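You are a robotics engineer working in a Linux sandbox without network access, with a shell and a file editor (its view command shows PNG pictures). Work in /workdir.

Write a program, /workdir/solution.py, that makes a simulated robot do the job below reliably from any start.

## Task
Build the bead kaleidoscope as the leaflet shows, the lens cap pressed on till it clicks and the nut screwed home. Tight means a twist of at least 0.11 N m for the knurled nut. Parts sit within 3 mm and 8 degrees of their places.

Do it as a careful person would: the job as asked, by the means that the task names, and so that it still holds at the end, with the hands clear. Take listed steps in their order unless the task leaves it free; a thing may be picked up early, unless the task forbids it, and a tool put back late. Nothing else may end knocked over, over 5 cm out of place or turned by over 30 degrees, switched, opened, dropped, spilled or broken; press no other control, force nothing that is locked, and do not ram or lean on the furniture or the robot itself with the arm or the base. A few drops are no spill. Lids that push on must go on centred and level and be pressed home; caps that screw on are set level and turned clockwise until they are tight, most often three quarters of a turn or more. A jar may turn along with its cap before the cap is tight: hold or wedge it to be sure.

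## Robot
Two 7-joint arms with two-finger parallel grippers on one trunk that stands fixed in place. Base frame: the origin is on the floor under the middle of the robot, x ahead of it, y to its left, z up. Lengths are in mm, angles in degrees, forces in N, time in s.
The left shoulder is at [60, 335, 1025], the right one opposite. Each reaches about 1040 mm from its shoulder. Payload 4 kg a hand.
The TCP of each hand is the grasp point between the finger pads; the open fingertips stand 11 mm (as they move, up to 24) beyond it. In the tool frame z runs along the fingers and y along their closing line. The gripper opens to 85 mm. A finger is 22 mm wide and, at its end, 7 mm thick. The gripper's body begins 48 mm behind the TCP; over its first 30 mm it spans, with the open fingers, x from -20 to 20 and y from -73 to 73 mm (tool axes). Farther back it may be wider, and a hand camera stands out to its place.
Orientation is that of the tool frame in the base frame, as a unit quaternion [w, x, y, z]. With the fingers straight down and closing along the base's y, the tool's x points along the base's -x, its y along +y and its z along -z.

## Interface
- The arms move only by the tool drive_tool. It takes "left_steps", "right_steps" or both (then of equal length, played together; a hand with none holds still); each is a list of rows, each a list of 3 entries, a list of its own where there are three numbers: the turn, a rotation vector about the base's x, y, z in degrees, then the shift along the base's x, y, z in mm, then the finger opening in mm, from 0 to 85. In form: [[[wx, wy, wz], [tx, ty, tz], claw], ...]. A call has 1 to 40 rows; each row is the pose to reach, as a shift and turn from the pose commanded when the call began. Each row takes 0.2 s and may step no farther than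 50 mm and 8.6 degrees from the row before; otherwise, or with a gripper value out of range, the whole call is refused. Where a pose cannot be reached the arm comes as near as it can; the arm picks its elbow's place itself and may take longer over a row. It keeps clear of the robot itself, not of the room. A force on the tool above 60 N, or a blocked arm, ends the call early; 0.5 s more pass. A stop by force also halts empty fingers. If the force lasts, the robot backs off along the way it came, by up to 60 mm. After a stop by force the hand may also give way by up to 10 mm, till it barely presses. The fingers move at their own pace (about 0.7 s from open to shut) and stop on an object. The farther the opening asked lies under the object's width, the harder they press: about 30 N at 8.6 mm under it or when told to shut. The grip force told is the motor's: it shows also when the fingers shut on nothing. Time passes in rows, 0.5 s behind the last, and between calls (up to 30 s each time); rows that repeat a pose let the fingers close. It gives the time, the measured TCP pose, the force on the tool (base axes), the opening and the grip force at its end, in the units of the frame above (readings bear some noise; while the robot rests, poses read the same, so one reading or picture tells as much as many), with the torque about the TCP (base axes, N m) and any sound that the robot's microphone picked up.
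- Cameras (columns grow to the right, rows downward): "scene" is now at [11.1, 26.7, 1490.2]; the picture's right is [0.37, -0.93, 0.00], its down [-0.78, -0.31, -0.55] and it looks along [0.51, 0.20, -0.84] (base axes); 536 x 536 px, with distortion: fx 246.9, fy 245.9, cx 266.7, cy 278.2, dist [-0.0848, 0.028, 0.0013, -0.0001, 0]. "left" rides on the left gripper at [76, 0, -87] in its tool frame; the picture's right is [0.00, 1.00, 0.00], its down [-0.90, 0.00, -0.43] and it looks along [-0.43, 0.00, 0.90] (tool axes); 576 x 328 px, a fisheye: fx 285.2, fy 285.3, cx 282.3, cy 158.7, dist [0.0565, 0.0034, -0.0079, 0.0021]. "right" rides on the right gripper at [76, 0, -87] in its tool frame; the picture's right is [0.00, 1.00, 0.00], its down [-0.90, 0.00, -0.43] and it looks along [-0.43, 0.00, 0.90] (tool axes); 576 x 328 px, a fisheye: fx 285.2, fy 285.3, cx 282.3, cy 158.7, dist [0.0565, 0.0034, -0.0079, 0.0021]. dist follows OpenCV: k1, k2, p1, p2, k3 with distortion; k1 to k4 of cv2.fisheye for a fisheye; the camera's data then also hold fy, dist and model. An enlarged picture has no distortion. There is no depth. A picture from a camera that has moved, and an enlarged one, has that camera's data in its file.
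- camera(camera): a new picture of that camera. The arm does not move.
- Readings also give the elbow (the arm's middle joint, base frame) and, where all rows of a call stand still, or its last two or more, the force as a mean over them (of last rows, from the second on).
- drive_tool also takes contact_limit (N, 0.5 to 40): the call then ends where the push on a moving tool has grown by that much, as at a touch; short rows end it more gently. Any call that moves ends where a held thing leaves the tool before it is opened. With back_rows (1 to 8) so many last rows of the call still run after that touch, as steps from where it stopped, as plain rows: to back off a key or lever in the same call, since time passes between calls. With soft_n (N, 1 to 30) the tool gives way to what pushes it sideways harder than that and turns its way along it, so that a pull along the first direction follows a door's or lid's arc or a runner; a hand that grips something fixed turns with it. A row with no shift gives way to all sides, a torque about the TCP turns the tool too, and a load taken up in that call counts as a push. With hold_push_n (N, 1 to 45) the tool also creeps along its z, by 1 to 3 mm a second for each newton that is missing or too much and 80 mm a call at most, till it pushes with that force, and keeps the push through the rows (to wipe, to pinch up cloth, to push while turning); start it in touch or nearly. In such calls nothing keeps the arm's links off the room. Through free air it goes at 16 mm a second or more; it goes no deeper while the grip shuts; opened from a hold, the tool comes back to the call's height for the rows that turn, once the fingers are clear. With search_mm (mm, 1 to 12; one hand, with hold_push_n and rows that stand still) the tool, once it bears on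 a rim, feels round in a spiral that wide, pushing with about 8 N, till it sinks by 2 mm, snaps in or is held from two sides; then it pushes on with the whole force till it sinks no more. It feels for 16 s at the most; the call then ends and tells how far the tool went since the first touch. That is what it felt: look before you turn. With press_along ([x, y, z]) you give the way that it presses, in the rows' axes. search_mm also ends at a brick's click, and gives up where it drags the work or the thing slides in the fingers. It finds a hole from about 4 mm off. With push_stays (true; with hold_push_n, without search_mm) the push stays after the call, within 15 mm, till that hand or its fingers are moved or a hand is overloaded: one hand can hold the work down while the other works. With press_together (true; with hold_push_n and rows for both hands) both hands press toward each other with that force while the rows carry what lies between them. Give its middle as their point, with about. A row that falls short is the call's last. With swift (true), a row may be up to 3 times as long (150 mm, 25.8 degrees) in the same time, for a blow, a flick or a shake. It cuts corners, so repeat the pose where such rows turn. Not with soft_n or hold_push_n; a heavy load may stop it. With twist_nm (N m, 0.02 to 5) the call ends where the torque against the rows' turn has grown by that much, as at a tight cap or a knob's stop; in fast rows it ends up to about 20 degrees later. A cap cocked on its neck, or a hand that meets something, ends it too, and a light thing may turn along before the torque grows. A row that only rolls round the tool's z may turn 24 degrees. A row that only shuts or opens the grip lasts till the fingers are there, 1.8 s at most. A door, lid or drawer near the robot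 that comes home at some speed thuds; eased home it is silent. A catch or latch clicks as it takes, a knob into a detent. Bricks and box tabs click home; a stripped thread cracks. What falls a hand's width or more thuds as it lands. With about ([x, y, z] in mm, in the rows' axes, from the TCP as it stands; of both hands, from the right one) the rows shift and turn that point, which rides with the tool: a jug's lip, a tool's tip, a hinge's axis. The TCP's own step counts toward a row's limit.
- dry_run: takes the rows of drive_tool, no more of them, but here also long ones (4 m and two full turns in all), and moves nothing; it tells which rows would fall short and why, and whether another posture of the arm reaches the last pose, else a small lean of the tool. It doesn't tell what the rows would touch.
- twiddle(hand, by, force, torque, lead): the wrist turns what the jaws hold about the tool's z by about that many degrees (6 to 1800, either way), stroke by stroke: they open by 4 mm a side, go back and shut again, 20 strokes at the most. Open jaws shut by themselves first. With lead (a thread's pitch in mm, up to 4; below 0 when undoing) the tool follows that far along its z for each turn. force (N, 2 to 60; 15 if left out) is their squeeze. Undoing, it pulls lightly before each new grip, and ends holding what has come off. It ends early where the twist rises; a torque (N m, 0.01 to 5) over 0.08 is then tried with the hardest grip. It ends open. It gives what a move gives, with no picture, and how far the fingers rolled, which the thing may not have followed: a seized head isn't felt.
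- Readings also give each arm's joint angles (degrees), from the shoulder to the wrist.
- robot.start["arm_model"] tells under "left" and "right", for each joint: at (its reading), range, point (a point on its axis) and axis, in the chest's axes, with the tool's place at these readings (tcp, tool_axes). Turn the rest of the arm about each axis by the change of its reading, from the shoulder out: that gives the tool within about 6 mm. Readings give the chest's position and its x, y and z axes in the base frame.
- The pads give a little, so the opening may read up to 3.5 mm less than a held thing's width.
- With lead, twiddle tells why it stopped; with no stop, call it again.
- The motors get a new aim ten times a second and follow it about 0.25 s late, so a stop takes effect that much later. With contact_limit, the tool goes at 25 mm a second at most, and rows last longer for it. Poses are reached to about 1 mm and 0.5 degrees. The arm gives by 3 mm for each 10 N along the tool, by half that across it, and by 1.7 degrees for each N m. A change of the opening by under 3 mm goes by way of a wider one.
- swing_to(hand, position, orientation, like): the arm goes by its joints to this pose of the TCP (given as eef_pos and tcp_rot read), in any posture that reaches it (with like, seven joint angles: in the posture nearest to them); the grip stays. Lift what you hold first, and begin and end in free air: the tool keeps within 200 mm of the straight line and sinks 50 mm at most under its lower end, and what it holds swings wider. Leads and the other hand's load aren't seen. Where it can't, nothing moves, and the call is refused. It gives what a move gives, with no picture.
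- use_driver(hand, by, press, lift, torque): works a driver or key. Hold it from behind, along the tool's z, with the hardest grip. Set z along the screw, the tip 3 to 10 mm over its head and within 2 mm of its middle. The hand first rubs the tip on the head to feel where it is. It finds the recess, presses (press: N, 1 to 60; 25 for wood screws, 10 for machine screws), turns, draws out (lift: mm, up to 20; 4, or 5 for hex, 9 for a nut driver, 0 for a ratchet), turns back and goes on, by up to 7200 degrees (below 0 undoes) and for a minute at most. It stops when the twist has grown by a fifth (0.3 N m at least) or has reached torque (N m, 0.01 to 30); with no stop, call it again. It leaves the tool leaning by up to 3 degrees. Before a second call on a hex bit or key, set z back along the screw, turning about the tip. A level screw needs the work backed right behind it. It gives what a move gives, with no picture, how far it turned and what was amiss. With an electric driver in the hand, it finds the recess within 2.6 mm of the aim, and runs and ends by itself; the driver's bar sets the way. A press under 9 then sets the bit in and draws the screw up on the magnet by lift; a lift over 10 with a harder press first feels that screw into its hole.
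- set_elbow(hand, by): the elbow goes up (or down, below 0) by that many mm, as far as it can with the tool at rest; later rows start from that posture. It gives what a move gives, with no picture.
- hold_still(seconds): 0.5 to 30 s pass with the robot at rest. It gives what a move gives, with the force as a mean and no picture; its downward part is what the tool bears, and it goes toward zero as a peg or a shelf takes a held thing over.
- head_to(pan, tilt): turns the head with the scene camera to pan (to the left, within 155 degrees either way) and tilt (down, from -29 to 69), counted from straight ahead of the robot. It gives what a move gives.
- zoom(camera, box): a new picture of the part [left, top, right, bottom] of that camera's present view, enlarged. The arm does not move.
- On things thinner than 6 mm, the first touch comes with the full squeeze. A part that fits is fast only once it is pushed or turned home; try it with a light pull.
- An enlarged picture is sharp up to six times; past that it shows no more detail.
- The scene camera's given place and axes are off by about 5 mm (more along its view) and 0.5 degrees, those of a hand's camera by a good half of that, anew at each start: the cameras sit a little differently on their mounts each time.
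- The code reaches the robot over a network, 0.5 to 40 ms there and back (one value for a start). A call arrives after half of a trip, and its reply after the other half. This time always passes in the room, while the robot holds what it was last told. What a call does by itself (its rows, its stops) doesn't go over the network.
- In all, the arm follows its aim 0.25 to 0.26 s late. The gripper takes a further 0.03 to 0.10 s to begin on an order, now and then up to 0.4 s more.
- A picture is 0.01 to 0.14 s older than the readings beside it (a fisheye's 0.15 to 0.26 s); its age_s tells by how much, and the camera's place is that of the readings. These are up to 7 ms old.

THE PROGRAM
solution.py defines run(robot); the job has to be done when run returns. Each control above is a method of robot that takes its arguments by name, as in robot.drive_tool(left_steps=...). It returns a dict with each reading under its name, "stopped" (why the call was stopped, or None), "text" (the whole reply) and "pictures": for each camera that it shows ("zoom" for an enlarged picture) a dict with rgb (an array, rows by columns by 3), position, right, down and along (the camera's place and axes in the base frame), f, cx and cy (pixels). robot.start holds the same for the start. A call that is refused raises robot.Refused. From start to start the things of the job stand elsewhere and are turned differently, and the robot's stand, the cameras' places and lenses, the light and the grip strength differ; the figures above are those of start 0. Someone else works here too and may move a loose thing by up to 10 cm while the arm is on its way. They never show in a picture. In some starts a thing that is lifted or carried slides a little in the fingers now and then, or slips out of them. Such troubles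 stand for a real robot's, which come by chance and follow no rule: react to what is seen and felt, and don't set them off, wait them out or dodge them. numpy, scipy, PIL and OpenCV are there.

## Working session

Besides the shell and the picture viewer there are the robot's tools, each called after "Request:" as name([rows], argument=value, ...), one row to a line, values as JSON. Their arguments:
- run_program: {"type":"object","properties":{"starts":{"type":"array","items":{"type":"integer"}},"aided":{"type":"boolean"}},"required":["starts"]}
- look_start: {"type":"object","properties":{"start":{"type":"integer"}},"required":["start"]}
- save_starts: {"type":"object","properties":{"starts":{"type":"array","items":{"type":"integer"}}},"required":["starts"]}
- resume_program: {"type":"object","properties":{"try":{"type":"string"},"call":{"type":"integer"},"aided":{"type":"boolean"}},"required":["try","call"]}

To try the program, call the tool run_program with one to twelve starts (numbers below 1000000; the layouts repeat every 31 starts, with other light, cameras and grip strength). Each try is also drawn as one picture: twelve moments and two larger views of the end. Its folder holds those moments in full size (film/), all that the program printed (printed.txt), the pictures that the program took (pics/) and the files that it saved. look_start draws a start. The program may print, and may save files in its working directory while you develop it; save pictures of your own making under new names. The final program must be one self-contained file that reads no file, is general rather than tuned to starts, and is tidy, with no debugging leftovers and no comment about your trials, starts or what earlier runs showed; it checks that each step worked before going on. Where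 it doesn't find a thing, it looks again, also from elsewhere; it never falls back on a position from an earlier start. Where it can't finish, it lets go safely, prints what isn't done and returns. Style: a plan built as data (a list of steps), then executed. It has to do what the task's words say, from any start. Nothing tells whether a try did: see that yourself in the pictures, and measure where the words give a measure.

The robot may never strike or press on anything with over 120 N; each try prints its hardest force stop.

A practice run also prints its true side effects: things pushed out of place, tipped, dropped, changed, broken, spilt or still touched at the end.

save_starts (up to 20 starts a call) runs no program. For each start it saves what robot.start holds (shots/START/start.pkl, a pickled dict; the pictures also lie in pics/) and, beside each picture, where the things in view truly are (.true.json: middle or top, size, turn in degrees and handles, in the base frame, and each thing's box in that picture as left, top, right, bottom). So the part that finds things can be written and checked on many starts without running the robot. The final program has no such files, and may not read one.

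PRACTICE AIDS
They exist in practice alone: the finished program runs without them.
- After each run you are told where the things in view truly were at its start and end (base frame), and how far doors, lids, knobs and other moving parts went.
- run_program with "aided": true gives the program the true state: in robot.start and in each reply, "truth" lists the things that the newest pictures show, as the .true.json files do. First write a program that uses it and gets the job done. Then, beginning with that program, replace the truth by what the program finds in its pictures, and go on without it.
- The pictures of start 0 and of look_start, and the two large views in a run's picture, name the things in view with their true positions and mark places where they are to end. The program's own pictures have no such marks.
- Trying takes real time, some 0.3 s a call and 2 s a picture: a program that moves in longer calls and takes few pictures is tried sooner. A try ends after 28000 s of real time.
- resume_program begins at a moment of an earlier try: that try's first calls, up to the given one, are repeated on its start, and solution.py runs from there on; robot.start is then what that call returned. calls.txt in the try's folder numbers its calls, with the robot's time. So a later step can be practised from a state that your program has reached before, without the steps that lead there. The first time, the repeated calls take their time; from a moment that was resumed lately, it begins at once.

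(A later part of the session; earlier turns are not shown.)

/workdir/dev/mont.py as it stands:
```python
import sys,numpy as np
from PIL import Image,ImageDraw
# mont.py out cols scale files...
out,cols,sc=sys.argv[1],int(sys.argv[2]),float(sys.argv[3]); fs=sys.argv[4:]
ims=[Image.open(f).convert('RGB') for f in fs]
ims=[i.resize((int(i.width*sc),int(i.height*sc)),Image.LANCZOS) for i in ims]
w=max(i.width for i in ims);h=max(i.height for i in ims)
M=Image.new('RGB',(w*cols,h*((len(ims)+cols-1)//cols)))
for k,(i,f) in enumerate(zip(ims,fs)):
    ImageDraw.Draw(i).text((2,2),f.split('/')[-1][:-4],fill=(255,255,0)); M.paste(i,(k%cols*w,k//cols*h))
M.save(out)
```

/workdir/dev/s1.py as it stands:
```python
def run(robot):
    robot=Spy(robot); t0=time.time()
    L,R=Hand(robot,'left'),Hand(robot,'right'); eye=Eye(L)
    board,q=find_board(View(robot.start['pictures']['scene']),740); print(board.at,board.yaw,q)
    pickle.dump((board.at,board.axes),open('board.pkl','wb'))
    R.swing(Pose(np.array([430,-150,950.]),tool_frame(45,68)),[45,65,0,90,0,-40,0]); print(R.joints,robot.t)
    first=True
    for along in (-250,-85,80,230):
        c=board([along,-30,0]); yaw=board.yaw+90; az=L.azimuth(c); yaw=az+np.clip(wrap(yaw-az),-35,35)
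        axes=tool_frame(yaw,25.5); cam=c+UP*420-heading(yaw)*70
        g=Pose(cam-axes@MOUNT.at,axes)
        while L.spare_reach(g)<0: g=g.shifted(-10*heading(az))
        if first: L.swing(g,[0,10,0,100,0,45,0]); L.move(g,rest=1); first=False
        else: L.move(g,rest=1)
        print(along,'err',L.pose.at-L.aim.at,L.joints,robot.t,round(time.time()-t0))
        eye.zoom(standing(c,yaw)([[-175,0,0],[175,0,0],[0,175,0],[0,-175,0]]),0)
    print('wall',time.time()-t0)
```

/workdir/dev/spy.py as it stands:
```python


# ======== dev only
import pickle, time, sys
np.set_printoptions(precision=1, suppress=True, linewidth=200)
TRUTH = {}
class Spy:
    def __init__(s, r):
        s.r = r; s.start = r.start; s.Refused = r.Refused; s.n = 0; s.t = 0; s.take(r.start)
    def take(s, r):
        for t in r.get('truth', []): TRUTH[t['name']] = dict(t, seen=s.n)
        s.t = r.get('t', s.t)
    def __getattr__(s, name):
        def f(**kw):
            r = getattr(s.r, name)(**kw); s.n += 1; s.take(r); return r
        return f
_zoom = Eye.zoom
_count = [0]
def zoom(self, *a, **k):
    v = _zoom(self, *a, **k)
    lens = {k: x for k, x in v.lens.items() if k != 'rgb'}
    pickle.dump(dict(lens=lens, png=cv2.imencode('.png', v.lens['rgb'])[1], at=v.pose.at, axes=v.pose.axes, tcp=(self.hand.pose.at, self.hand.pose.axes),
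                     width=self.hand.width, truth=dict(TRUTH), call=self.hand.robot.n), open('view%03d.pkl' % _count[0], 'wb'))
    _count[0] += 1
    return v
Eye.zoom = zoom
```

Request:
run_program(starts=[0,1,2,3,4,5,6,7,8,9], aided=true)

```text
start 0: the program crashed; ended at 1 s after 1 calls; force stops 0; side effects: none; picture: runs/009_start0/film.png
truly, at the start (base frame, mm): kaleidoscope tube middle [697.0, 292.0, 817.0], turned 35.0 degrees; mirror prism middle [635.0, 332.0, 778.0], turned 157.0 degrees; spacer collar middle [710.0, 368.0, 746.0], turned 74.0 degrees; blue bead wheel middle [823.0, 212.0, 747.0], turned 1.0 degrees; red bead wheel middle [741.0, 120.0, 747.0], turned -141.0 degrees; lens cap middle [590.0, 394.0, 745.0], turned 38.0 degrees; knurled nut middle [458.0, 442.0, 746.0], turned 115.0 degrees
truly, at the end (base frame, mm): kaleidoscope tube middle [697.0, 292.0, 817.0], turned 35.0 degrees; mirror prism middle [635.0, 332.0, 778.0], turned 157.0 degrees; spacer collar middle [710.0, 368.0, 746.0], turned 74.0 degrees; blue bead wheel middle [823.0, 212.0, 747.0], turned 1.0 degrees; red bead wheel middle [741.0, 120.0, 747.0], turned -141.0 degrees; lens cap middle [590.0, 394.0, 745.0], turned 38.0 degrees; knurled nut middle [458.0, 442.0, 746.0], turned 115.0 degrees
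[655. 330. 740.] -48.00000000000001 0.15868529677391052
Traceback (most recent call last):
  File "solution.py", line 397, in run
    R.swing(Pose(np.array([430,-150,950.]),tool_frame(45,68)),[45,65,0,90,0,-40,0]); print(R.joints,robot.t)
    ~~~~~~~^^^^^^^^^^^^^^^^^^^^^^^^^^^^^^^^^^^^^^^^^^^^^^^^^^^^^^^^^^^^^^^^^^^^^^^^
  File "solution.py", line 342, in swing
    self.read(self.robot.swing_to(hand=self.side, position=goal.at.tolist(),
              ~~~~~~~~~~~~~~~~~~~^^^^^^^^^^^^^^^^^^^^^^^^^^^^^^^^^^^^^^^^^^^
  File "solution.py", line 380, in f
    r = getattr(s.r, name)(**kw); s.n += 1; s.take(r); return r
Refused: it found no way there; nothing moved

start 1: the program crashed; ended at 1 s after 1 calls; force stops 0; side effects: none; picture: runs/009_start1/film.png
truly, at the start (base frame, mm): kaleidoscope tube middle [730.0, 286.0, 817.0], turned -28.0 degrees; mirror prism middle [569.0, 420.0, 778.0], turned -25.0 degrees; spacer collar middle [774.0, 338.0, 746.0], turned 73.0 degrees; blue bead wheel middle [657.0, 218.0, 747.0], turned -147.0 degrees; red bead wheel middle [764.0, 124.0, 747.0], turned -174.0 degrees; lens cap middle [726.0, 398.0, 745.0], turned -71.0 degrees; knurled nut middle [676.0, 462.0, 746.0], turned -120.0 degrees; blue bead board middle [672.0, 311.0, 742.0], turned -45.0 degrees
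truly, at the end (base frame, mm): kaleidoscope tube middle [730.0, 286.0, 817.0], turned -28.0 degrees; mirror prism middle [569.0, 420.0, 778.0], turned -25.0 degrees; spacer collar middle [774.0, 338.0, 746.0], turned 73.0 degrees; blue bead wheel middle [657.0, 218.0, 747.0], turned -147.0 degrees; red bead wheel middle [764.0, 124.0, 747.0], turned -174.0 degrees; lens cap middle [726.0, 398.0, 745.0], turned -71.0 degrees; knurled nut middle [676.0, 462.0, 746.0], turned -120.0 degrees; blue bead board middle [672.0, 311.0, 742.0], turned -45.0 degrees
[675. 310. 740.] -44.0 0.15556630492210388
Traceback (most recent call last):
  File "solution.py", line 397, in run
    R.swing(Pose(np.array([430,-150,950.]),tool_frame(45,68)),[45,65,0,90,0,-40,0]); print(R.joints,robot.t)
    ~~~~~~~^^^^^^^^^^^^^^^^^^^^^^^^^^^^^^^^^^^^^^^^^^^^^^^^^^^^^^^^^^^^^^^^^^^^^^^^
  File "solution.py", line 342, in swing
    self.read(self.robot.swing_to(hand=self.side, position=goal.at.tolist(),
              ~~~~~~~~~~~~~~~~~~~^^^^^^^^^^^^^^^^^^^^^^^^^^^^^^^^^^^^^^^^^^^
  File "solution.py", line 380, in f
    r = getattr(s.r, name)(**kw); s.n += 1; s.take(r); return r
Refused: it found no way there; nothing moved

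start 2: the program crashed; ended at 1 s after 1 calls; force stops 0; side effects: none; picture: runs/009_start2/film.png
truly, at the start (base frame, mm): kaleidoscope tube middle [549.0, 524.0, 817.0], turned 100.0 degrees; mirror prism middle [465.0, 363.0, 778.0], turned -146.0 degrees; spacer collar middle [694.0, 354.0, 746.0], turned -21.0 degrees; blue bead wheel middle [761.0, 177.0, 747.0], turned -54.0 degrees; red bead wheel middle [646.0, 238.0, 747.0], turned 79.0 degrees; lens cap middle [563.0, 409.0, 745.0], turned 58.0 degrees; knurled nut middle [625.0, 338.0, 746.0], turned 106.0 degrees; blue bead board middle [638.0, 335.0, 742.0], turned -49.0 degrees
truly, at the end (base frame, mm): kaleidoscope tube middle [549.0, 524.0, 817.0], turned 100.0 degrees; mirror prism middle [465.0, 363.0, 778.0], turned -146.0 degrees; spacer collar middle [694.0, 354.0, 746.0], turned -21.0 degrees; blue bead wheel middle [761.0, 177.0, 747.0], turned -54.0 degrees; red bead wheel middle [646.0, 238.0, 747.0], turned 79.0 degrees; lens cap middle [563.0, 409.0, 745.0], turned 58.0 degrees; knurled nut middle [625.0, 338.0, 746.0], turned 106.0 degrees; blue bead board middle [638.0, 335.0, 742.0], turned -49.0 degrees
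[640. 335. 740.] -50.0 0.1513364464044571
Traceback (most recent call last):
  File "solution.py", line 397, in run
    R.swing(Pose(np.array([430,-150,950.]),tool_frame(45,68)),[45,65,0,90,0,-40,0]); print(R.joints,robot.t)
    ~~~~~~~^^^^^^^^^^^^^^^^^^^^^^^^^^^^^^^^^^^^^^^^^^^^^^^^^^^^^^^^^^^^^^^^^^^^^^^^
  File "solution.py", line 342, in swing
    self.read(self.robot.swing_to(hand=self.side, position=goal.at.tolist(),
              ~~~~~~~~~~~~~~~~~~~^^^^^^^^^^^^^^^^^^^^^^^^^^^^^^^^^^^^^^^^^^^
  File "solution.py", line 380, in f
    r = getattr(s.r, name)(**kw); s.n += 1; s.take(r); return r
Refused: it found no way there; nothing moved

start 3: the program crashed; ended at 1 s after 1 calls; force stops 0; side effects: none; picture: runs/009_start3/film.png
truly, at the start (base frame, mm): kaleidoscope tube middle [702.0, 351.0, 817.0], turned 89.0 degrees; mirror prism middle [450.0, 433.0, 747.0], turned -141.0 degrees; spacer collar middle [625.0, 368.0, 746.0], turned 57.0 degrees; blue bead wheel middle [825.0, 200.0, 747.0], turned -47.0 degrees; red bead wheel middle [724.0, 108.0, 747.0], turned 79.0 degrees; lens cap middle [700.0, 236.0, 745.0], turned 126.0 degrees; knurled nut middle [518.0, 430.0, 746.0], turned 53.0 degrees
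truly, at the end (base frame, mm): kaleidoscope tube middle [702.0, 351.0, 817.0], turned 89.0 degrees; mirror prism middle [450.0, 433.0, 747.0], turned -141.0 degrees; spacer collar middle [625.0, 368.0, 746.0], turned 57.0 degrees; blue bead wheel middle [825.0, 200.0, 747.0], turned -47.0 degrees; red bead wheel middle [724.0, 108.0, 747.0], turned 79.0 degrees; lens cap middle [700.0, 236.0, 745.0], turned 126.0 degrees; knurled nut middle [518.0, 430.0, 746.0], turned 53.0 degrees
[660. 295. 740.] -48.00000000000001 0.17930471897125244
Traceback (most recent call last):
  File "solution.py", line 397, in run
    R.swing(Pose(np.array([430,-150,950.]),tool_frame(45,68)),[45,65,0,90,0,-40,0]); print(R.joints,robot.t)
    ~~~~~~~^^^^^^^^^^^^^^^^^^^^^^^^^^^^^^^^^^^^^^^^^^^^^^^^^^^^^^^^^^^^^^^^^^^^^^^^
  File "solution.py", line 342, in swing
    self.read(self.robot.swing_to(hand=self.side, position=goal.at.tolist(),
              ~~~~~~~~~~~~~~~~~~~^^^^^^^^^^^^^^^^^^^^^^^^^^^^^^^^^^^^^^^^^^^
  File "solution.py", line 380, in f
    r = getattr(s.r, name)(**kw); s.n += 1; s.take(r); return r
Refused: it found no way there; nothing moved

start 4: the program crashed; ended at 1 s after 1 calls; force stops 0; side effects: none; picture: runs/009_start4/film.png
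truly, at the start (base frame, mm): kaleidoscope tube middle [762.0, 348.0, 817.0], turned -143.0 degrees; mirror prism middle [613.0, 407.0, 778.0], turned 86.0 degrees; spacer collar middle [461.0, 358.0, 746.0], turned -140.0 degrees; blue bead wheel middle [841.0, 219.0, 747.0], turned -45.0 degrees; red bead wheel middle [709.0, 161.0, 747.0], turned -43.0 degrees; lens cap middle [611.0, 288.0, 745.0], turned -101.0 degrees; knurled nut middle [529.0, 477.0, 746.0], turned -68.0 degrees; blue bead board middle [672.0, 311.0, 742.0], turned -45.0 degrees
truly, at the end (base frame, mm): kaleidoscope tube middle [762.0, 348.0, 817.0], turned -143.0 degrees; mirror prism middle [613.0, 407.0, 778.0], turned 86.0 degrees; spacer collar middle [461.0, 358.0, 746.0], turned -140.0 degrees; blue bead wheel middle [841.0, 219.0, 747.0], turned -45.0 degrees; red bead wheel middle [709.0, 161.0, 747.0], turned -43.0 degrees; lens cap middle [611.0, 288.0, 745.0], turned -101.0 degrees; knurled nut middle [529.0, 477.0, 746.0], turned -68.0 degrees; blue bead board middle [672.0, 311.0, 742.0], turned -45.0 degrees
[680. 310. 740.] -44.0 0.1642340123653412
Traceback (most recent call last):
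  File "solution.py", line 397, in run
    R.swing(Pose(np.array([430,-150,950.]),tool_frame(45,68)),[45,65,0,90,0,-40,0]); print(R.joints,robot.t)
    ~~~~~~~^^^^^^^^^^^^^^^^^^^^^^^^^^^^^^^^^^^^^^^^^^^^^^^^^^^^^^^^^^^^^^^^^^^^^^^^
  File "solution.py", line 342, in swing
    self.read(self.robot.swing_to(hand=self.side, position=goal.at.tolist(),
              ~~~~~~~~~~~~~~~~~~~^^^^^^^^^^^^^^^^^^^^^^^^^^^^^^^^^^^^^^^^^^^
  File "solution.py", line 380, in f
    r = getattr(s.r, name)(**kw); s.n += 1; s.take(r); return r
Refused: it found no way there; nothing moved

start 5: the program crashed; ended at 1 s after 1 calls; force stops 0; side effects: none; picture: runs/009_start5/film.png
truly, at the start (base frame, mm): kaleidoscope tube middle [679.0, 403.0, 817.0], turned 121.0 degrees; mirror prism middle [596.0, 524.0, 778.0], turned -27.0 degrees; spacer collar middle [627.0, 499.0, 746.0], turned -26.0 degrees; blue bead wheel middle [842.0, 225.0, 747.0], turned -42.0 degrees; red bead wheel middle [782.0, 302.0, 747.0], turned -32.0 degrees; lens cap middle [603.0, 238.0, 745.0], turned 178.0 degrees; knurled nut middle [644.0, 173.0, 746.0], turned 159.0 degrees; blue bead board middle [667.0, 307.0, 742.0], turned -42.0 degrees; kaleidoscope leaflet middle [870.0, 536.0, 863.0], turned -44.0 degrees
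truly, at the end (base frame, mm): kaleidoscope tube middle [679.0, 403.0, 817.0], turned 121.0 degrees; mirror prism middle [596.0, 524.0, 778.0], turned -27.0 degrees; spacer collar middle [627.0, 499.0, 746.0], turned -26.0 degrees; blue bead wheel middle [842.0, 225.0, 747.0], turned -42.0 degrees; red bead wheel middle [782.0, 302.0, 747.0], turned -32.0 degrees; lens cap middle [603.0, 238.0, 745.0], turned 178.0 degrees; knurled nut middle [644.0, 173.0, 746.0], turned 159.0 degrees; blue bead board middle [667.0, 307.0, 742.0], turned -42.0 degrees; kaleidoscope leaflet middle [870.0, 536.0, 863.0], turned -44.0 degrees
[670. 315. 740.] -42.0 0.14264152944087982
Traceback (most recent call last):
  File "solution.py", line 397, in run
    R.swing(Pose(np.array([430,-150,950.]),tool_frame(45,68)),[45,65,0,90,0,-40,0]); print(R.joints,robot.t)
    ~~~~~~~^^^^^^^^^^^^^^^^^^^^^^^^^^^^^^^^^^^^^^^^^^^^^^^^^^^^^^^^^^^^^^^^^^^^^^^^
  File "solution.py", line 342, in swing
    self.read(self.robot.swing_to(hand=self.side, position=goal.at.tolist(),
              ~~~~~~~~~~~~~~~~~~~^^^^^^^^^^^^^^^^^^^^^^^^^^^^^^^^^^^^^^^^^^^
  File "solution.py", line 380, in f
    r = getattr(s.r, name)(**kw); s.n += 1; s.take(r); return r
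Refused: it found no way there; nothing moved

start 6: the program crashed; ended at 1 s after 1 calls; force stops 0; side effects: none; picture: runs/009_start6/film.png
truly, at the start (base frame, mm): kaleidoscope tube middle [584.0, 352.0, 817.0], turned 148.0 degrees; mirror prism middle [458.0, 325.0, 769.0], turned -128.0 degrees; spacer collar middle [542.0, 558.0, 746.0], turned -126.0 degrees; blue bead wheel middle [806.0, 255.0, 747.0], turned -45.0 degrees; red bead wheel middle [477.0, 418.0, 747.0], turned 13.0 degrees; lens cap middle [672.0, 454.0, 745.0], turned -71.0 degrees; knurled nut middle [663.0, 380.0, 746.0], turned 28.0 degrees
truly, at the end (base frame, mm): kaleidoscope tube middle [584.0, 352.0, 817.0], turned 148.0 degrees; mirror prism middle [458.0, 325.0, 769.0], turned -128.0 degrees; spacer collar middle [542.0, 558.0, 746.0], turned -126.0 degrees; blue bead wheel middle [806.0, 255.0, 747.0], turned -45.0 degrees; red bead wheel middle [477.0, 418.0, 747.0], turned 13.0 degrees; lens cap middle [672.0, 454.0, 745.0], turned -71.0 degrees; knurled nut middle [663.0, 380.0, 746.0], turned 28.0 degrees
[645. 335. 740.] -46.0 0.1768752932548523
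Traceback (most recent call last):
  File "solution.py", line 397, in run
    R.swing(Pose(np.array([430,-150,950.]),tool_frame(45,68)),[45,65,0,90,0,-40,0]); print(R.joints,robot.t)
    ~~~~~~~^^^^^^^^^^^^^^^^^^^^^^^^^^^^^^^^^^^^^^^^^^^^^^^^^^^^^^^^^^^^^^^^^^^^^^^^
  File "solution.py", line 342, in swing
    self.read(self.robot.swing_to(hand=self.side, position=goal.at.tolist(),
              ~~~~~~~~~~~~~~~~~~~^^^^^^^^^^^^^^^^^^^^^^^^^^^^^^^^^^^^^^^^^^^
  File "solution.py", line 380, in f
    r = getattr(s.r, name)(**kw); s.n += 1; s.take(r); return r
Refused: it found no way there; nothing moved

start 7: the program crashed; ended at 1 s after 1 calls; force stops 0; side effects: none; picture: runs/009_start7/film.png
truly, at the start (base frame, mm): kaleidoscope tube middle [715.0, 393.0, 817.0], turned 99.0 degrees; mirror prism middle [453.0, 500.0, 769.0], turned 110.0 degrees; spacer collar middle [577.0, 421.0, 746.0], turned -11.0 degrees; blue bead wheel middle [853.0, 221.0, 747.0], turned 9.0 degrees; red bead wheel middle [764.0, 132.0, 747.0], turned -172.0 degrees; lens cap middle [635.0, 272.0, 745.0], turned -53.0 degrees; knurled nut middle [590.0, 364.0, 746.0], turned -83.0 degrees
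truly, at the end (base frame, mm): kaleidoscope tube middle [715.0, 393.0, 817.0], turned 99.0 degrees; mirror prism middle [453.0, 500.0, 769.0], turned 110.0 degrees; spacer collar middle [577.0, 421.0, 746.0], turned -11.0 degrees; blue bead wheel middle [853.0, 221.0, 747.0], turned 9.0 degrees; red bead wheel middle [764.0, 132.0, 747.0], turned -172.0 degrees; lens cap middle [635.0, 272.0, 745.0], turned -53.0 degrees; knurled nut middle [590.0, 364.0, 746.0], turned -83.0 degrees
[690. 320. 740.] -46.0 0.17165088653564453
Traceback (most recent call last):
  File "solution.py", line 397, in run
    R.swing(Pose(np.array([430,-150,950.]),tool_frame(45,68)),[45,65,0,90,0,-40,0]); print(R.joints,robot.t)
    ~~~~~~~^^^^^^^^^^^^^^^^^^^^^^^^^^^^^^^^^^^^^^^^^^^^^^^^^^^^^^^^^^^^^^^^^^^^^^^^
  File "solution.py", line 342, in swing
    self.read(self.robot.swing_to(hand=self.side, position=goal.at.tolist(),
              ~~~~~~~~~~~~~~~~~~~^^^^^^^^^^^^^^^^^^^^^^^^^^^^^^^^^^^^^^^^^^^
  File "solution.py", line 380, in f
    r = getattr(s.r, name)(**kw); s.n += 1; s.take(r); return r
Refused: it found no way there; nothing moved

start 8: the program crashed; ended at 1 s after 1 calls; force stops 0; side effects: none; picture: runs/009_start8/film.png
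truly, at the start (base frame, mm): kaleidoscope tube middle [586.0, 276.0, 817.0], turned 2.0 degrees; mirror prism middle [523.0, 414.0, 778.0], turned -58.0 degrees; spacer collar middle [563.0, 401.0, 746.0], turned 141.0 degrees; blue bead wheel middle [802.0, 297.0, 747.0], turned -94.0 degrees; red bead wheel middle [701.0, 169.0, 747.0], turned -12.0 degrees; lens cap middle [467.0, 476.0, 745.0], turned 127.0 degrees; knurled nut middle [701.0, 410.0, 746.0], turned -71.0 degrees; blue bead board middle [633.0, 345.0, 742.0], turned -45.0 degrees
truly, at the end (base frame, mm): kaleidoscope tube middle [586.0, 276.0, 817.0], turned 2.0 degrees; mirror prism middle [523.0, 414.0, 778.0], turned -58.0 degrees; spacer collar middle [563.0, 401.0, 746.0], turned 141.0 degrees; blue bead wheel middle [802.0, 297.0, 747.0], turned -94.0 degrees; red bead wheel middle [701.0, 169.0, 747.0], turned -12.0 degrees; lens cap middle [467.0, 476.0, 745.0], turned 127.0 degrees; knurled nut middle [701.0, 410.0, 746.0], turned -71.0 degrees; blue bead board middle [633.0, 345.0, 742.0], turned -45.0 degrees
[630. 345. 740.] -46.0 0.16532044112682343
Traceback (most recent call last):
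  File "solution.py", line 397, in run
    R.swing(Pose(np.array([430,-150,950.]),tool_frame(45,68)),[45,65,0,90,0,-40,0]); print(R.joints,robot.t)
    ~~~~~~~^^^^^^^^^^^^^^^^^^^^^^^^^^^^^^^^^^^^^^^^^^^^^^^^^^^^^^^^^^^^^^^^^^^^^^^^
  File "solution.py", line 342, in swing
    self.read(self.robot.swing_to(hand=self.side, position=goal.at.tolist(),
              ~~~~~~~~~~~~~~~~~~~^^^^^^^^^^^^^^^^^^^^^^^^^^^^^^^^^^^^^^^^^^^
  File "solution.py", line 380, in f
    r = getattr(s.r, name)(**kw); s.n += 1; s.take(r); return r
Refused: it found no way there; nothing moved

start 9: the program crashed; ended at 1 s after 1 calls; force stops 0; side effects: none; picture: runs/009_start9/film.png
truly, at the start (base frame, mm): kaleidoscope tube middle [737.0, 187.0, 817.0], turned -28.0 degrees; mirror prism middle [452.0, 425.0, 778.0], turned 130.0 degrees; spacer collar middle [561.0, 210.0, 737.0], turned -122.0 degrees; blue bead wheel middle [811.0, 251.0, 747.0], turned -46.0 degrees; red bead wheel middle [624.0, 282.0, 747.0], turned -56.0 degrees; lens cap middle [578.0, 528.0, 745.0], turned -85.0 degrees; knurled nut middle [687.0, 450.0, 746.0], turned 116.0 degrees; blue bead board middle [643.0, 346.0, 742.0], turned -46.0 degrees; kaleidoscope leaflet middle [790.0, 607.0, 863.0], turned -39.0 degrees
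truly, at the end (base frame, mm): kaleidoscope tube middle [737.0, 187.0, 817.0], turned -28.0 degrees; mirror prism middle [452.0, 425.0, 778.0], turned 130.0 degrees; spacer collar middle [561.0, 210.0, 737.0], turned -122.0 degrees; blue bead wheel middle [811.0, 251.0, 747.0], turned -46.0 degrees; red bead wheel middle [624.0, 282.0, 747.0], turned -56.0 degrees; lens cap middle [578.0, 528.0, 745.0], turned -85.0 degrees; knurled nut middle [687.0, 450.0, 746.0], turned 116.0 degrees; blue bead board middle [643.0, 346.0, 742.0], turned -46.0 degrees; kaleidoscope leaflet middle [790.0, 607.0, 863.0], turned -39.0 degrees
[645. 340. 740.] -46.0 0.1672651767730713
Traceback (most recent call last):
  File "solution.py", line 397, in run
    R.swing(Pose(np.array([430,-150,950.]),tool_frame(45,68)),[45,65,0,90,0,-40,0]); print(R.joints,robot.t)
    ~~~~~~~^^^^^^^^^^^^^^^^^^^^^^^^^^^^^^^^^^^^^^^^^^^^^^^^^^^^^^^^^^^^^^^^^^^^^^^^
  File "solution.py", line 342, in swing
    self.read(self.robot.swing_to(hand=self.side, position=goal.at.tolist(),
              ~~~~~~~~~~~~~~~~~~~^^^^^^^^^^^^^^^^^^^^^^^^^^^^^^^^^^^^^^^^^^^
  File "solution.py", line 380, in f
    r = getattr(s.r, name)(**kw); s.n += 1; s.take(r); return r
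Refused: it found no way there; nothing moved
```

```bash
ls /workdir/runs
```

```text
002_start0
003_start0
004_start0
005_start0
006_start0
007_start0
008_start0
009_start0
009_start1
009_start2
009_start3
009_start4
009_start5
009_start6
009_start7
009_start8
009_start9
```

```bash
cd /workdir/dev; sed -i 's/R.swing(Pose(np.array(\[430,-150,950.\]),tool_frame(45,68)),\[45,65,0,90,0,-40,0\])/R.swing(Pose(np.array([530,-300,1020.]),tool_frame(20,35)),[5,10,0,100,0,35,0])/' s1.py; cat src/*.py spy.py s1.py > ../solution.py; rm -rf ../runs/009*
```

```text
(no output)
```

Request:
run_program(starts=[3], aided=true)

```text
start 3: the program ran to its end; ended at 24 s after 10 calls; force stops 0; side effects: none; picture: runs/010_start3/film.png
truly, at the start (base frame, mm): kaleidoscope tube middle [702.0, 351.0, 817.0], turned 89.0 degrees; mirror prism middle [450.0, 433.0, 747.0], turned -141.0 degrees; spacer collar middle [625.0, 368.0, 746.0], turned 57.0 degrees; blue bead wheel middle [825.0, 200.0, 747.0], turned -47.0 degrees; red bead wheel middle [724.0, 108.0, 747.0], turned 79.0 degrees; lens cap middle [700.0, 236.0, 745.0], turned 126.0 degrees; knurled nut middle [518.0, 430.0, 746.0], turned 53.0 degrees
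truly, at the end (base frame, mm): kaleidoscope tube middle [702.0, 351.0, 817.0], turned 89.0 degrees; mirror prism middle [450.0, 433.0, 747.0], turned -141.0 degrees; spacer collar middle [625.0, 368.0, 746.0], turned 57.0 degrees; blue bead wheel middle [825.0, 200.0, 747.0], turned -47.0 degrees; red bead wheel middle [724.0, 108.0, 747.0], turned 79.0 degrees; lens cap middle [700.0, 236.0, 745.0], turned 126.0 degrees; knurled nut middle [518.0, 430.0, 746.0], turned 53.0 degrees; blue bead board middle [658.0, 298.0, 742.0], turned -47.0 degrees
[660. 295. 740.] -48.00000000000001 0.1795189529657364
[-30.7   6.9 -27.4 116.5 -23.4  26.9  42.6] 10.9
-250 err [-0.3 -0.1 -0.2] [-35.   -8.6 -34.7 117.9  15.5  50.9 -49.8] 17.9 19
-85 err [ 0.3 -0.2 -0.1] [-18.1  13.  -47.4 101.5  36.6  62.3 -78.4] 19.9 33
80 err [ 0.3 -0.1  0.2] [ -1.8  30.  -46.8  81.2  47.1  70.6 -76.6] 21.9 45
230 err [0.3 0.4 0.9] [ 14.   46.5 -43.5  50.8  53.   80.6 -65.3] 23.7 58
wall 72.57864665985107
```

```bash
cd /workdir; ls runs/010*/ runs/010*/pics; python3 dev/mont.py pics/m.png 4 0.7 runs/010*/pics/*zoom.png
```

```text
runs/010_start3/:
board.pkl
calls.txt
film
film.png
pics
printed.txt
solution.py
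view000.pkl
view001.pkl
view002.pkl
view003.pkl

runs/010_start3/pics:
000_left.json
000_left.png
000_right.json
000_right.png
000_scene.json
000_scene.png
006_zoom.json
006_zoom.png
008_zoom.json
008_zoom.png
010_zoom.json
010_zoom.png
013_zoom.json
013_zoom.png
```

View /workdir/pics/m.png

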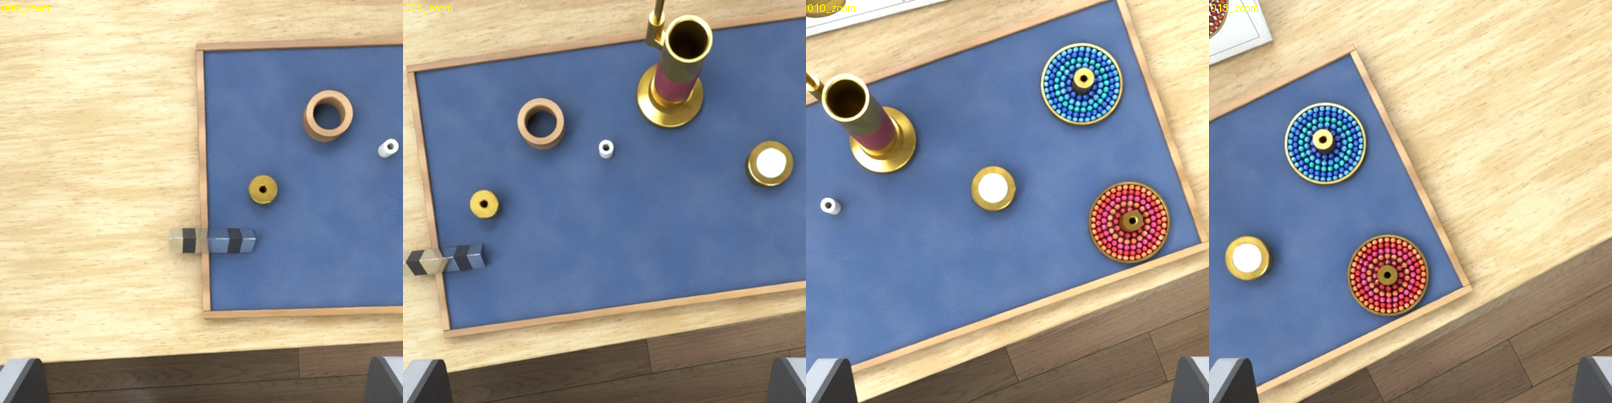

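```bash
cd /workdir/dev; sed -i 's/(-250,-85,80,230)/(-230,-75,80,215)/; s/c=board(\[along,-30,0\])/c=board([along,0,0])/; s/heading(yaw)\*70/heading(yaw)*60/; s/^        print(along.*$//' s1.py; sed -i 's/; print(board.at,board.yaw,q)//; s/; print(R.joints,robot.t)//' s1.py; cat src/*.py spy.py s1.py > ../solution.py
```

```text
(no output)
```

Request:
run_program(starts=[5,6,7,9,10,11,12,13,14,15,17,19], aided=true)

```text
start 5: the program ran to its end; ended at 17 s after 10 calls; force stops 0; side effects: none; picture: runs/011_start5/film.png
truly, at the start (base frame, mm): kaleidoscope tube middle [679.0, 403.0, 817.0], turned 121.0 degrees; mirror prism middle [596.0, 524.0, 778.0], turned -27.0 degrees; spacer collar middle [627.0, 499.0, 746.0], turned -26.0 degrees; blue bead wheel middle [842.0, 225.0, 747.0], turned -42.0 degrees; red bead wheel middle [782.0, 302.0, 747.0], turned -32.0 degrees; lens cap middle [603.0, 238.0, 745.0], turned 178.0 degrees; knurled nut middle [644.0, 173.0, 746.0], turned 159.0 degrees; blue bead board middle [667.0, 307.0, 742.0], turned -42.0 degrees; kaleidoscope leaflet middle [870.0, 536.0, 863.0], turned -44.0 degrees
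truly, at the end (base frame, mm): kaleidoscope tube middle [679.0, 403.0, 817.0], turned 121.0 degrees; mirror prism middle [596.0, 524.0, 778.0], turned -27.0 degrees; spacer collar middle [627.0, 499.0, 746.0], turned -26.0 degrees; blue bead wheel middle [842.0, 225.0, 747.0], turned -42.0 degrees; red bead wheel middle [782.0, 302.0, 747.0], turned -32.0 degrees; lens cap middle [603.0, 238.0, 745.0], turned 178.0 degrees; knurled nut middle [644.0, 173.0, 746.0], turned 159.0 degrees; blue bead board middle [667.0, 307.0, 742.0], turned -42.0 degrees
wall 68.51202774047852

start 6: the program ran to its end; ended at 18 s after 10 calls; force stops 0; side effects: none; picture: runs/011_start6/film.png
truly, at the start (base frame, mm): kaleidoscope tube middle [584.0, 352.0, 817.0], turned 148.0 degrees; mirror prism middle [458.0, 325.0, 769.0], turned -128.0 degrees; spacer collar middle [542.0, 558.0, 746.0], turned -126.0 degrees; blue bead wheel middle [806.0, 255.0, 747.0], turned -45.0 degrees; red bead wheel middle [477.0, 418.0, 747.0], turned 13.0 degrees; lens cap middle [672.0, 454.0, 745.0], turned -71.0 degrees; knurled nut middle [663.0, 380.0, 746.0], turned 28.0 degrees
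truly, at the end (base frame, mm): kaleidoscope tube middle [584.0, 352.0, 817.0], turned 148.0 degrees; mirror prism middle [458.0, 325.0, 769.0], turned -128.0 degrees; spacer collar middle [542.0, 558.0, 746.0], turned -126.0 degrees; blue bead wheel middle [806.0, 255.0, 747.0], turned -45.0 degrees; red bead wheel middle [477.0, 418.0, 747.0], turned 13.0 degrees; lens cap middle [672.0, 454.0, 745.0], turned -71.0 degrees; knurled nut middle [663.0, 380.0, 746.0], turned 28.0 degrees; blue bead board middle [636.0, 346.0, 742.0], turned -45.0 degrees
wall 97.71295547485352

start 7: the program ran to its end; ended at 18 s after 10 calls; force stops 0; side effects: none; picture: runs/011_start7/film.png
truly, at the start (base frame, mm): kaleidoscope tube middle [715.0, 393.0, 817.0], turned 99.0 degrees; mirror prism middle [453.0, 500.0, 769.0], turned 110.0 degrees; spacer collar middle [577.0, 421.0, 746.0], turned -11.0 degrees; blue bead wheel middle [853.0, 221.0, 747.0], turned 9.0 degrees; red bead wheel middle [764.0, 132.0, 747.0], turned -172.0 degrees; lens cap middle [635.0, 272.0, 745.0], turned -53.0 degrees; knurled nut middle [590.0, 364.0, 746.0], turned -83.0 degrees
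truly, at the end (base frame, mm): kaleidoscope tube middle [715.0, 393.0, 817.0], turned 99.0 degrees; mirror prism middle [453.0, 500.0, 769.0], turned 110.0 degrees; spacer collar middle [577.0, 421.0, 746.0], turned -11.0 degrees; blue bead wheel middle [853.0, 221.0, 747.0], turned 9.0 degrees; red bead wheel middle [764.0, 132.0, 747.0], turned -172.0 degrees; lens cap middle [635.0, 272.0, 745.0], turned -53.0 degrees; knurled nut middle [590.0, 364.0, 746.0], turned -83.0 degrees; blue bead board middle [672.0, 311.0, 742.0], turned -45.0 degrees; kaleidoscope leaflet middle [925.0, 434.0, 863.0], turned -43.0 degrees
wall 81.59636616706848

start 9: the program ran to its end; ended at 18 s after 10 calls; force stops 0; side effects: none; picture: runs/011_start9/film.png
truly, at the start (base frame, mm): kaleidoscope tube middle [737.0, 187.0, 817.0], turned -28.0 degrees; mirror prism middle [452.0, 425.0, 778.0], turned 130.0 degrees; spacer collar middle [561.0, 210.0, 737.0], turned -122.0 degrees; blue bead wheel middle [811.0, 251.0, 747.0], turned -46.0 degrees; red bead wheel middle [624.0, 282.0, 747.0], turned -56.0 degrees; lens cap middle [578.0, 528.0, 745.0], turned -85.0 degrees; knurled nut middle [687.0, 450.0, 746.0], turned 116.0 degrees; blue bead board middle [643.0, 346.0, 742.0], turned -46.0 degrees; kaleidoscope leaflet middle [790.0, 607.0, 863.0], turned -39.0 degrees
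truly, at the end (base frame, mm): kaleidoscope tube middle [737.0, 187.0, 817.0], turned -28.0 degrees; mirror prism middle [452.0, 425.0, 778.0], turned 130.0 degrees; spacer collar middle [561.0, 210.0, 737.0], turned -122.0 degrees; blue bead wheel middle [811.0, 251.0, 747.0], turned -46.0 degrees; red bead wheel middle [624.0, 282.0, 747.0], turned -56.0 degrees; lens cap middle [578.0, 528.0, 745.0], turned -85.0 degrees; knurled nut middle [687.0, 450.0, 746.0], turned 116.0 degrees; blue bead board middle [643.0, 346.0, 742.0], turned -46.0 degrees
wall 112.30007982254028

start 10: the program ran to its end; ended at 19 s after 10 calls; force stops 0; side effects: none; picture: runs/011_start10/film.png
truly, at the start (base frame, mm): kaleidoscope tube middle [598.0, 266.0, 817.0], turned 152.0 degrees; mirror prism middle [482.0, 389.0, 778.0], turned 40.0 degrees; spacer collar middle [495.0, 317.0, 746.0], turned 107.0 degrees; blue bead wheel middle [843.0, 215.0, 747.0], turned -167.0 degrees; red bead wheel middle [680.0, 167.0, 747.0], turned -100.0 degrees; lens cap middle [430.0, 484.0, 736.0], turned -1.0 degrees; knurled nut middle [751.0, 256.0, 746.0], turned 69.0 degrees; blue bead board middle [661.0, 309.0, 742.0], turned -46.0 degrees
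truly, at the end (base frame, mm): kaleidoscope tube middle [598.0, 266.0, 817.0], turned 152.0 degrees; mirror prism middle [482.0, 389.0, 778.0], turned 40.0 degrees; spacer collar middle [495.0, 317.0, 746.0], turned 107.0 degrees; blue bead wheel middle [843.0, 215.0, 747.0], turned -167.0 degrees; red bead wheel middle [680.0, 167.0, 747.0], turned -100.0 degrees; lens cap middle [430.0, 484.0, 736.0], turned -1.0 degrees; knurled nut middle [751.0, 256.0, 746.0], turned 69.0 degrees; blue bead board middle [661.0, 309.0, 742.0], turned -46.0 degrees; kaleidoscope leaflet middle [918.0, 455.0, 863.0], turned -55.0 degrees
wall 69.93926572799683

start 11: the program ran to its end; ended at 18 s after 10 calls; force stops 0; side effects: none; picture: runs/011_start11/film.png
truly, at the start (base frame, mm): kaleidoscope tube middle [693.0, 402.0, 817.0], turned -47.0 degrees; mirror prism middle [484.0, 459.0, 778.0], turned 85.0 degrees; spacer collar middle [639.0, 292.0, 746.0], turned 81.0 degrees; blue bead wheel middle [718.0, 143.0, 747.0], turned -64.0 degrees; red bead wheel middle [590.0, 353.0, 747.0], turned 128.0 degrees; lens cap middle [743.0, 335.0, 745.0], turned -180.0 degrees; knurled nut middle [812.0, 122.0, 746.0], turned -150.0 degrees; blue bead board middle [672.0, 312.0, 742.0], turned -46.0 degrees
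truly, at the end (base frame, mm): kaleidoscope tube middle [693.0, 402.0, 817.0], turned -47.0 degrees; mirror prism middle [484.0, 459.0, 778.0], turned 85.0 degrees; spacer collar middle [639.0, 292.0, 746.0], turned 81.0 degrees; blue bead wheel middle [718.0, 143.0, 747.0], turned -64.0 degrees; red bead wheel middle [590.0, 353.0, 747.0], turned 128.0 degrees; lens cap middle [743.0, 335.0, 745.0], turned -180.0 degrees; knurled nut middle [812.0, 122.0, 746.0], turned -150.0 degrees; blue bead board middle [672.0, 312.0, 742.0], turned -46.0 degrees
wall 68.2758424282074

start 12: the program ran to its end; ended at 17 s after 10 calls; force stops 0; side effects: none; picture: runs/011_start12/film.png
truly, at the start (base frame, mm): kaleidoscope tube middle [621.0, 247.0, 817.0], turned 116.0 degrees; mirror prism middle [558.0, 438.0, 778.0], turned 172.0 degrees; spacer collar middle [568.0, 391.0, 746.0], turned -97.0 degrees; blue bead wheel middle [859.0, 210.0, 747.0], turned -41.0 degrees; red bead wheel middle [721.0, 145.0, 747.0], turned 9.0 degrees; lens cap middle [674.0, 383.0, 745.0], turned 151.0 degrees; knurled nut middle [706.0, 297.0, 746.0], turned 32.0 degrees; blue bead board middle [683.0, 289.0, 742.0], turned -41.0 degrees; kaleidoscope leaflet middle [858.0, 532.0, 863.0], turned -45.0 degrees
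truly, at the end (base frame, mm): kaleidoscope tube middle [621.0, 247.0, 817.0], turned 116.0 degrees; mirror prism middle [558.0, 438.0, 778.0], turned 172.0 degrees; spacer collar middle [568.0, 391.0, 746.0], turned -97.0 degrees; blue bead wheel middle [859.0, 210.0, 747.0], turned -41.0 degrees; red bead wheel middle [721.0, 145.0, 747.0], turned 9.0 degrees; lens cap middle [674.0, 383.0, 745.0], turned 151.0 degrees; knurled nut middle [706.0, 297.0, 746.0], turned 32.0 degrees; blue bead board middle [683.0, 289.0, 742.0], turned -41.0 degrees
wall 88.24149751663208

start 13: the program ran to its end; ended at 17 s after 10 calls; force stops 0; side effects: none; picture: runs/011_start13/film.png
truly, at the start (base frame, mm): kaleidoscope tube middle [369.0, 514.0, 808.0], turned 81.0 degrees; mirror prism middle [653.0, 462.0, 778.0], turned 25.0 degrees; spacer collar middle [599.0, 375.0, 746.0], turned -30.0 degrees; blue bead wheel middle [800.0, 261.0, 747.0], turned -126.0 degrees; red bead wheel middle [675.0, 217.0, 747.0], turned 107.0 degrees; lens cap middle [514.0, 316.0, 745.0], turned 141.0 degrees; knurled nut middle [588.0, 425.0, 746.0], turned 75.0 degrees; blue bead board middle [646.0, 330.0, 742.0], turned -44.0 degrees; kaleidoscope leaflet middle [845.0, 568.0, 863.0], turned -32.0 degrees
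truly, at the end (base frame, mm): kaleidoscope tube middle [369.0, 514.0, 808.0], turned 81.0 degrees; mirror prism middle [653.0, 462.0, 778.0], turned 25.0 degrees; spacer collar middle [599.0, 375.0, 746.0], turned -30.0 degrees; blue bead wheel middle [800.0, 261.0, 747.0], turned -126.0 degrees; red bead wheel middle [675.0, 217.0, 747.0], turned 107.0 degrees; lens cap middle [514.0, 316.0, 745.0], turned 141.0 degrees; knurled nut middle [588.0, 425.0, 746.0], turned 75.0 degrees; blue bead board middle [646.0, 330.0, 742.0], turned -44.0 degrees
wall 100.87979435920715

start 14: the program ran to its end; ended at 23 s after 10 calls; force stops 0; side effects: none; picture: runs/011_start14/film.png
truly, at the start (base frame, mm): kaleidoscope tube middle [685.0, 277.0, 817.0], turned 155.0 degrees; mirror prism middle [440.0, 379.0, 778.0], turned 18.0 degrees; spacer collar middle [753.0, 363.0, 746.0], turned 73.0 degrees; blue bead wheel middle [851.0, 218.0, 747.0], turned -43.0 degrees; red bead wheel middle [747.0, 139.0, 747.0], turned -137.0 degrees; lens cap middle [676.0, 428.0, 745.0], turned -56.0 degrees; knurled nut middle [665.0, 363.0, 746.0], turned -146.0 degrees; blue bead board middle [678.0, 304.0, 742.0], turned -43.0 degrees
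truly, at the end (base frame, mm): kaleidoscope tube middle [685.0, 277.0, 817.0], turned 155.0 degrees; mirror prism middle [440.0, 379.0, 778.0], turned 18.0 degrees; spacer collar middle [753.0, 363.0, 746.0], turned 73.0 degrees; blue bead wheel middle [851.0, 218.0, 747.0], turned -43.0 degrees; red bead wheel middle [747.0, 139.0, 747.0], turned -137.0 degrees; lens cap middle [676.0, 428.0, 745.0], turned -56.0 degrees; knurled nut middle [665.0, 363.0, 746.0], turned -146.0 degrees; blue bead board middle [678.0, 304.0, 742.0], turned -43.0 degrees
wall 115.96954894065857

start 15: the program ran to its end; ended at 18 s after 10 calls; force stops 0; side effects: none; picture: runs/011_start15/film.png
truly, at the start (base frame, mm): kaleidoscope tube middle [633.0, 333.0, 817.0], turned 32.0 degrees; mirror prism middle [564.0, 392.0, 778.0], turned -179.0 degrees; spacer collar middle [562.0, 269.0, 746.0], turned -33.0 degrees; blue bead wheel middle [866.0, 233.0, 747.0], turned -137.0 degrees; red bead wheel middle [757.0, 192.0, 747.0], turned -20.0 degrees; lens cap middle [718.0, 365.0, 745.0], turned -69.0 degrees; knurled nut middle [490.0, 279.0, 737.0], turned 171.0 degrees; blue bead board middle [672.0, 311.0, 742.0], turned -45.0 degrees
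truly, at the end (base frame, mm): kaleidoscope tube middle [633.0, 333.0, 817.0], turned 32.0 degrees; mirror prism middle [564.0, 392.0, 778.0], turned -179.0 degrees; spacer collar middle [562.0, 269.0, 746.0], turned -33.0 degrees; blue bead wheel middle [866.0, 233.0, 747.0], turned -137.0 degrees; red bead wheel middle [757.0, 192.0, 747.0], turned -20.0 degrees; lens cap middle [718.0, 365.0, 745.0], turned -69.0 degrees; knurled nut middle [490.0, 279.0, 737.0], turned 171.0 degrees; blue bead board middle [672.0, 311.0, 742.0], turned -45.0 degrees
wall 67.02354741096497

start 17: the program ran to its end; ended at 17 s after 10 calls; force stops 0; side effects: none; picture: runs/011_start17/film.png
truly, at the start (base frame, mm): kaleidoscope tube middle [561.0, 330.0, 817.0], turned 49.0 degrees; mirror prism middle [864.0, 237.0, 778.0], turned 141.0 degrees; spacer collar middle [541.0, 515.0, 746.0], turned 97.0 degrees; blue bead wheel middle [743.0, 136.0, 747.0], turned -170.0 degrees; red bead wheel middle [632.0, 269.0, 747.0], turned -48.0 degrees; lens cap middle [479.0, 398.0, 745.0], turned -148.0 degrees; knurled nut middle [772.0, 278.0, 746.0], turned -122.0 degrees
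truly, at the end (base frame, mm): kaleidoscope tube middle [561.0, 330.0, 817.0], turned 49.0 degrees; mirror prism middle [864.0, 237.0, 778.0], turned 141.0 degrees; spacer collar middle [541.0, 515.0, 746.0], turned 97.0 degrees; blue bead wheel middle [743.0, 136.0, 747.0], turned -170.0 degrees; red bead wheel middle [632.0, 269.0, 747.0], turned -48.0 degrees; lens cap middle [479.0, 398.0, 745.0], turned -148.0 degrees; knurled nut middle [772.0, 278.0, 746.0], turned -122.0 degrees; blue bead board middle [662.0, 322.0, 742.0], turned -45.0 degrees
wall 113.93031883239746

start 19: the program ran to its end; ended at 17 s after 10 calls; force stops 0; side effects: none; picture: runs/011_start19/film.png
truly, at the start (base frame, mm): kaleidoscope tube middle [680.0, 402.0, 817.0], turned 30.0 degrees; mirror prism middle [579.0, 378.0, 778.0], turned -179.0 degrees; spacer collar middle [543.0, 290.0, 746.0], turned -150.0 degrees; blue bead wheel middle [752.0, 124.0, 747.0], turned 99.0 degrees; red bead wheel middle [737.0, 313.0, 747.0], turned 125.0 degrees; lens cap middle [641.0, 267.0, 745.0], turned -52.0 degrees; knurled nut middle [518.0, 390.0, 746.0], turned 86.0 degrees; kaleidoscope leaflet middle [776.0, 592.0, 863.0], turned -44.0 degrees
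truly, at the end (base frame, mm): kaleidoscope tube middle [680.0, 402.0, 817.0], turned 30.0 degrees; mirror prism middle [579.0, 378.0, 778.0], turned -179.0 degrees; spacer collar middle [543.0, 290.0, 746.0], turned -150.0 degrees; blue bead wheel middle [752.0, 124.0, 747.0], turned 99.0 degrees; red bead wheel middle [737.0, 313.0, 747.0], turned 125.0 degrees; lens cap middle [641.0, 267.0, 745.0], turned -52.0 degrees; knurled nut middle [518.0, 390.0, 746.0], turned 86.0 degrees; blue bead board middle [672.0, 311.0, 742.0], turned -45.0 degrees
wall 112.84346723556519
```

```bash
cd /workdir; python3 dev/mont.py pics/m.png 8 0.4 runs/011*/pics/*zoom.png
```

```text
(no output)
```

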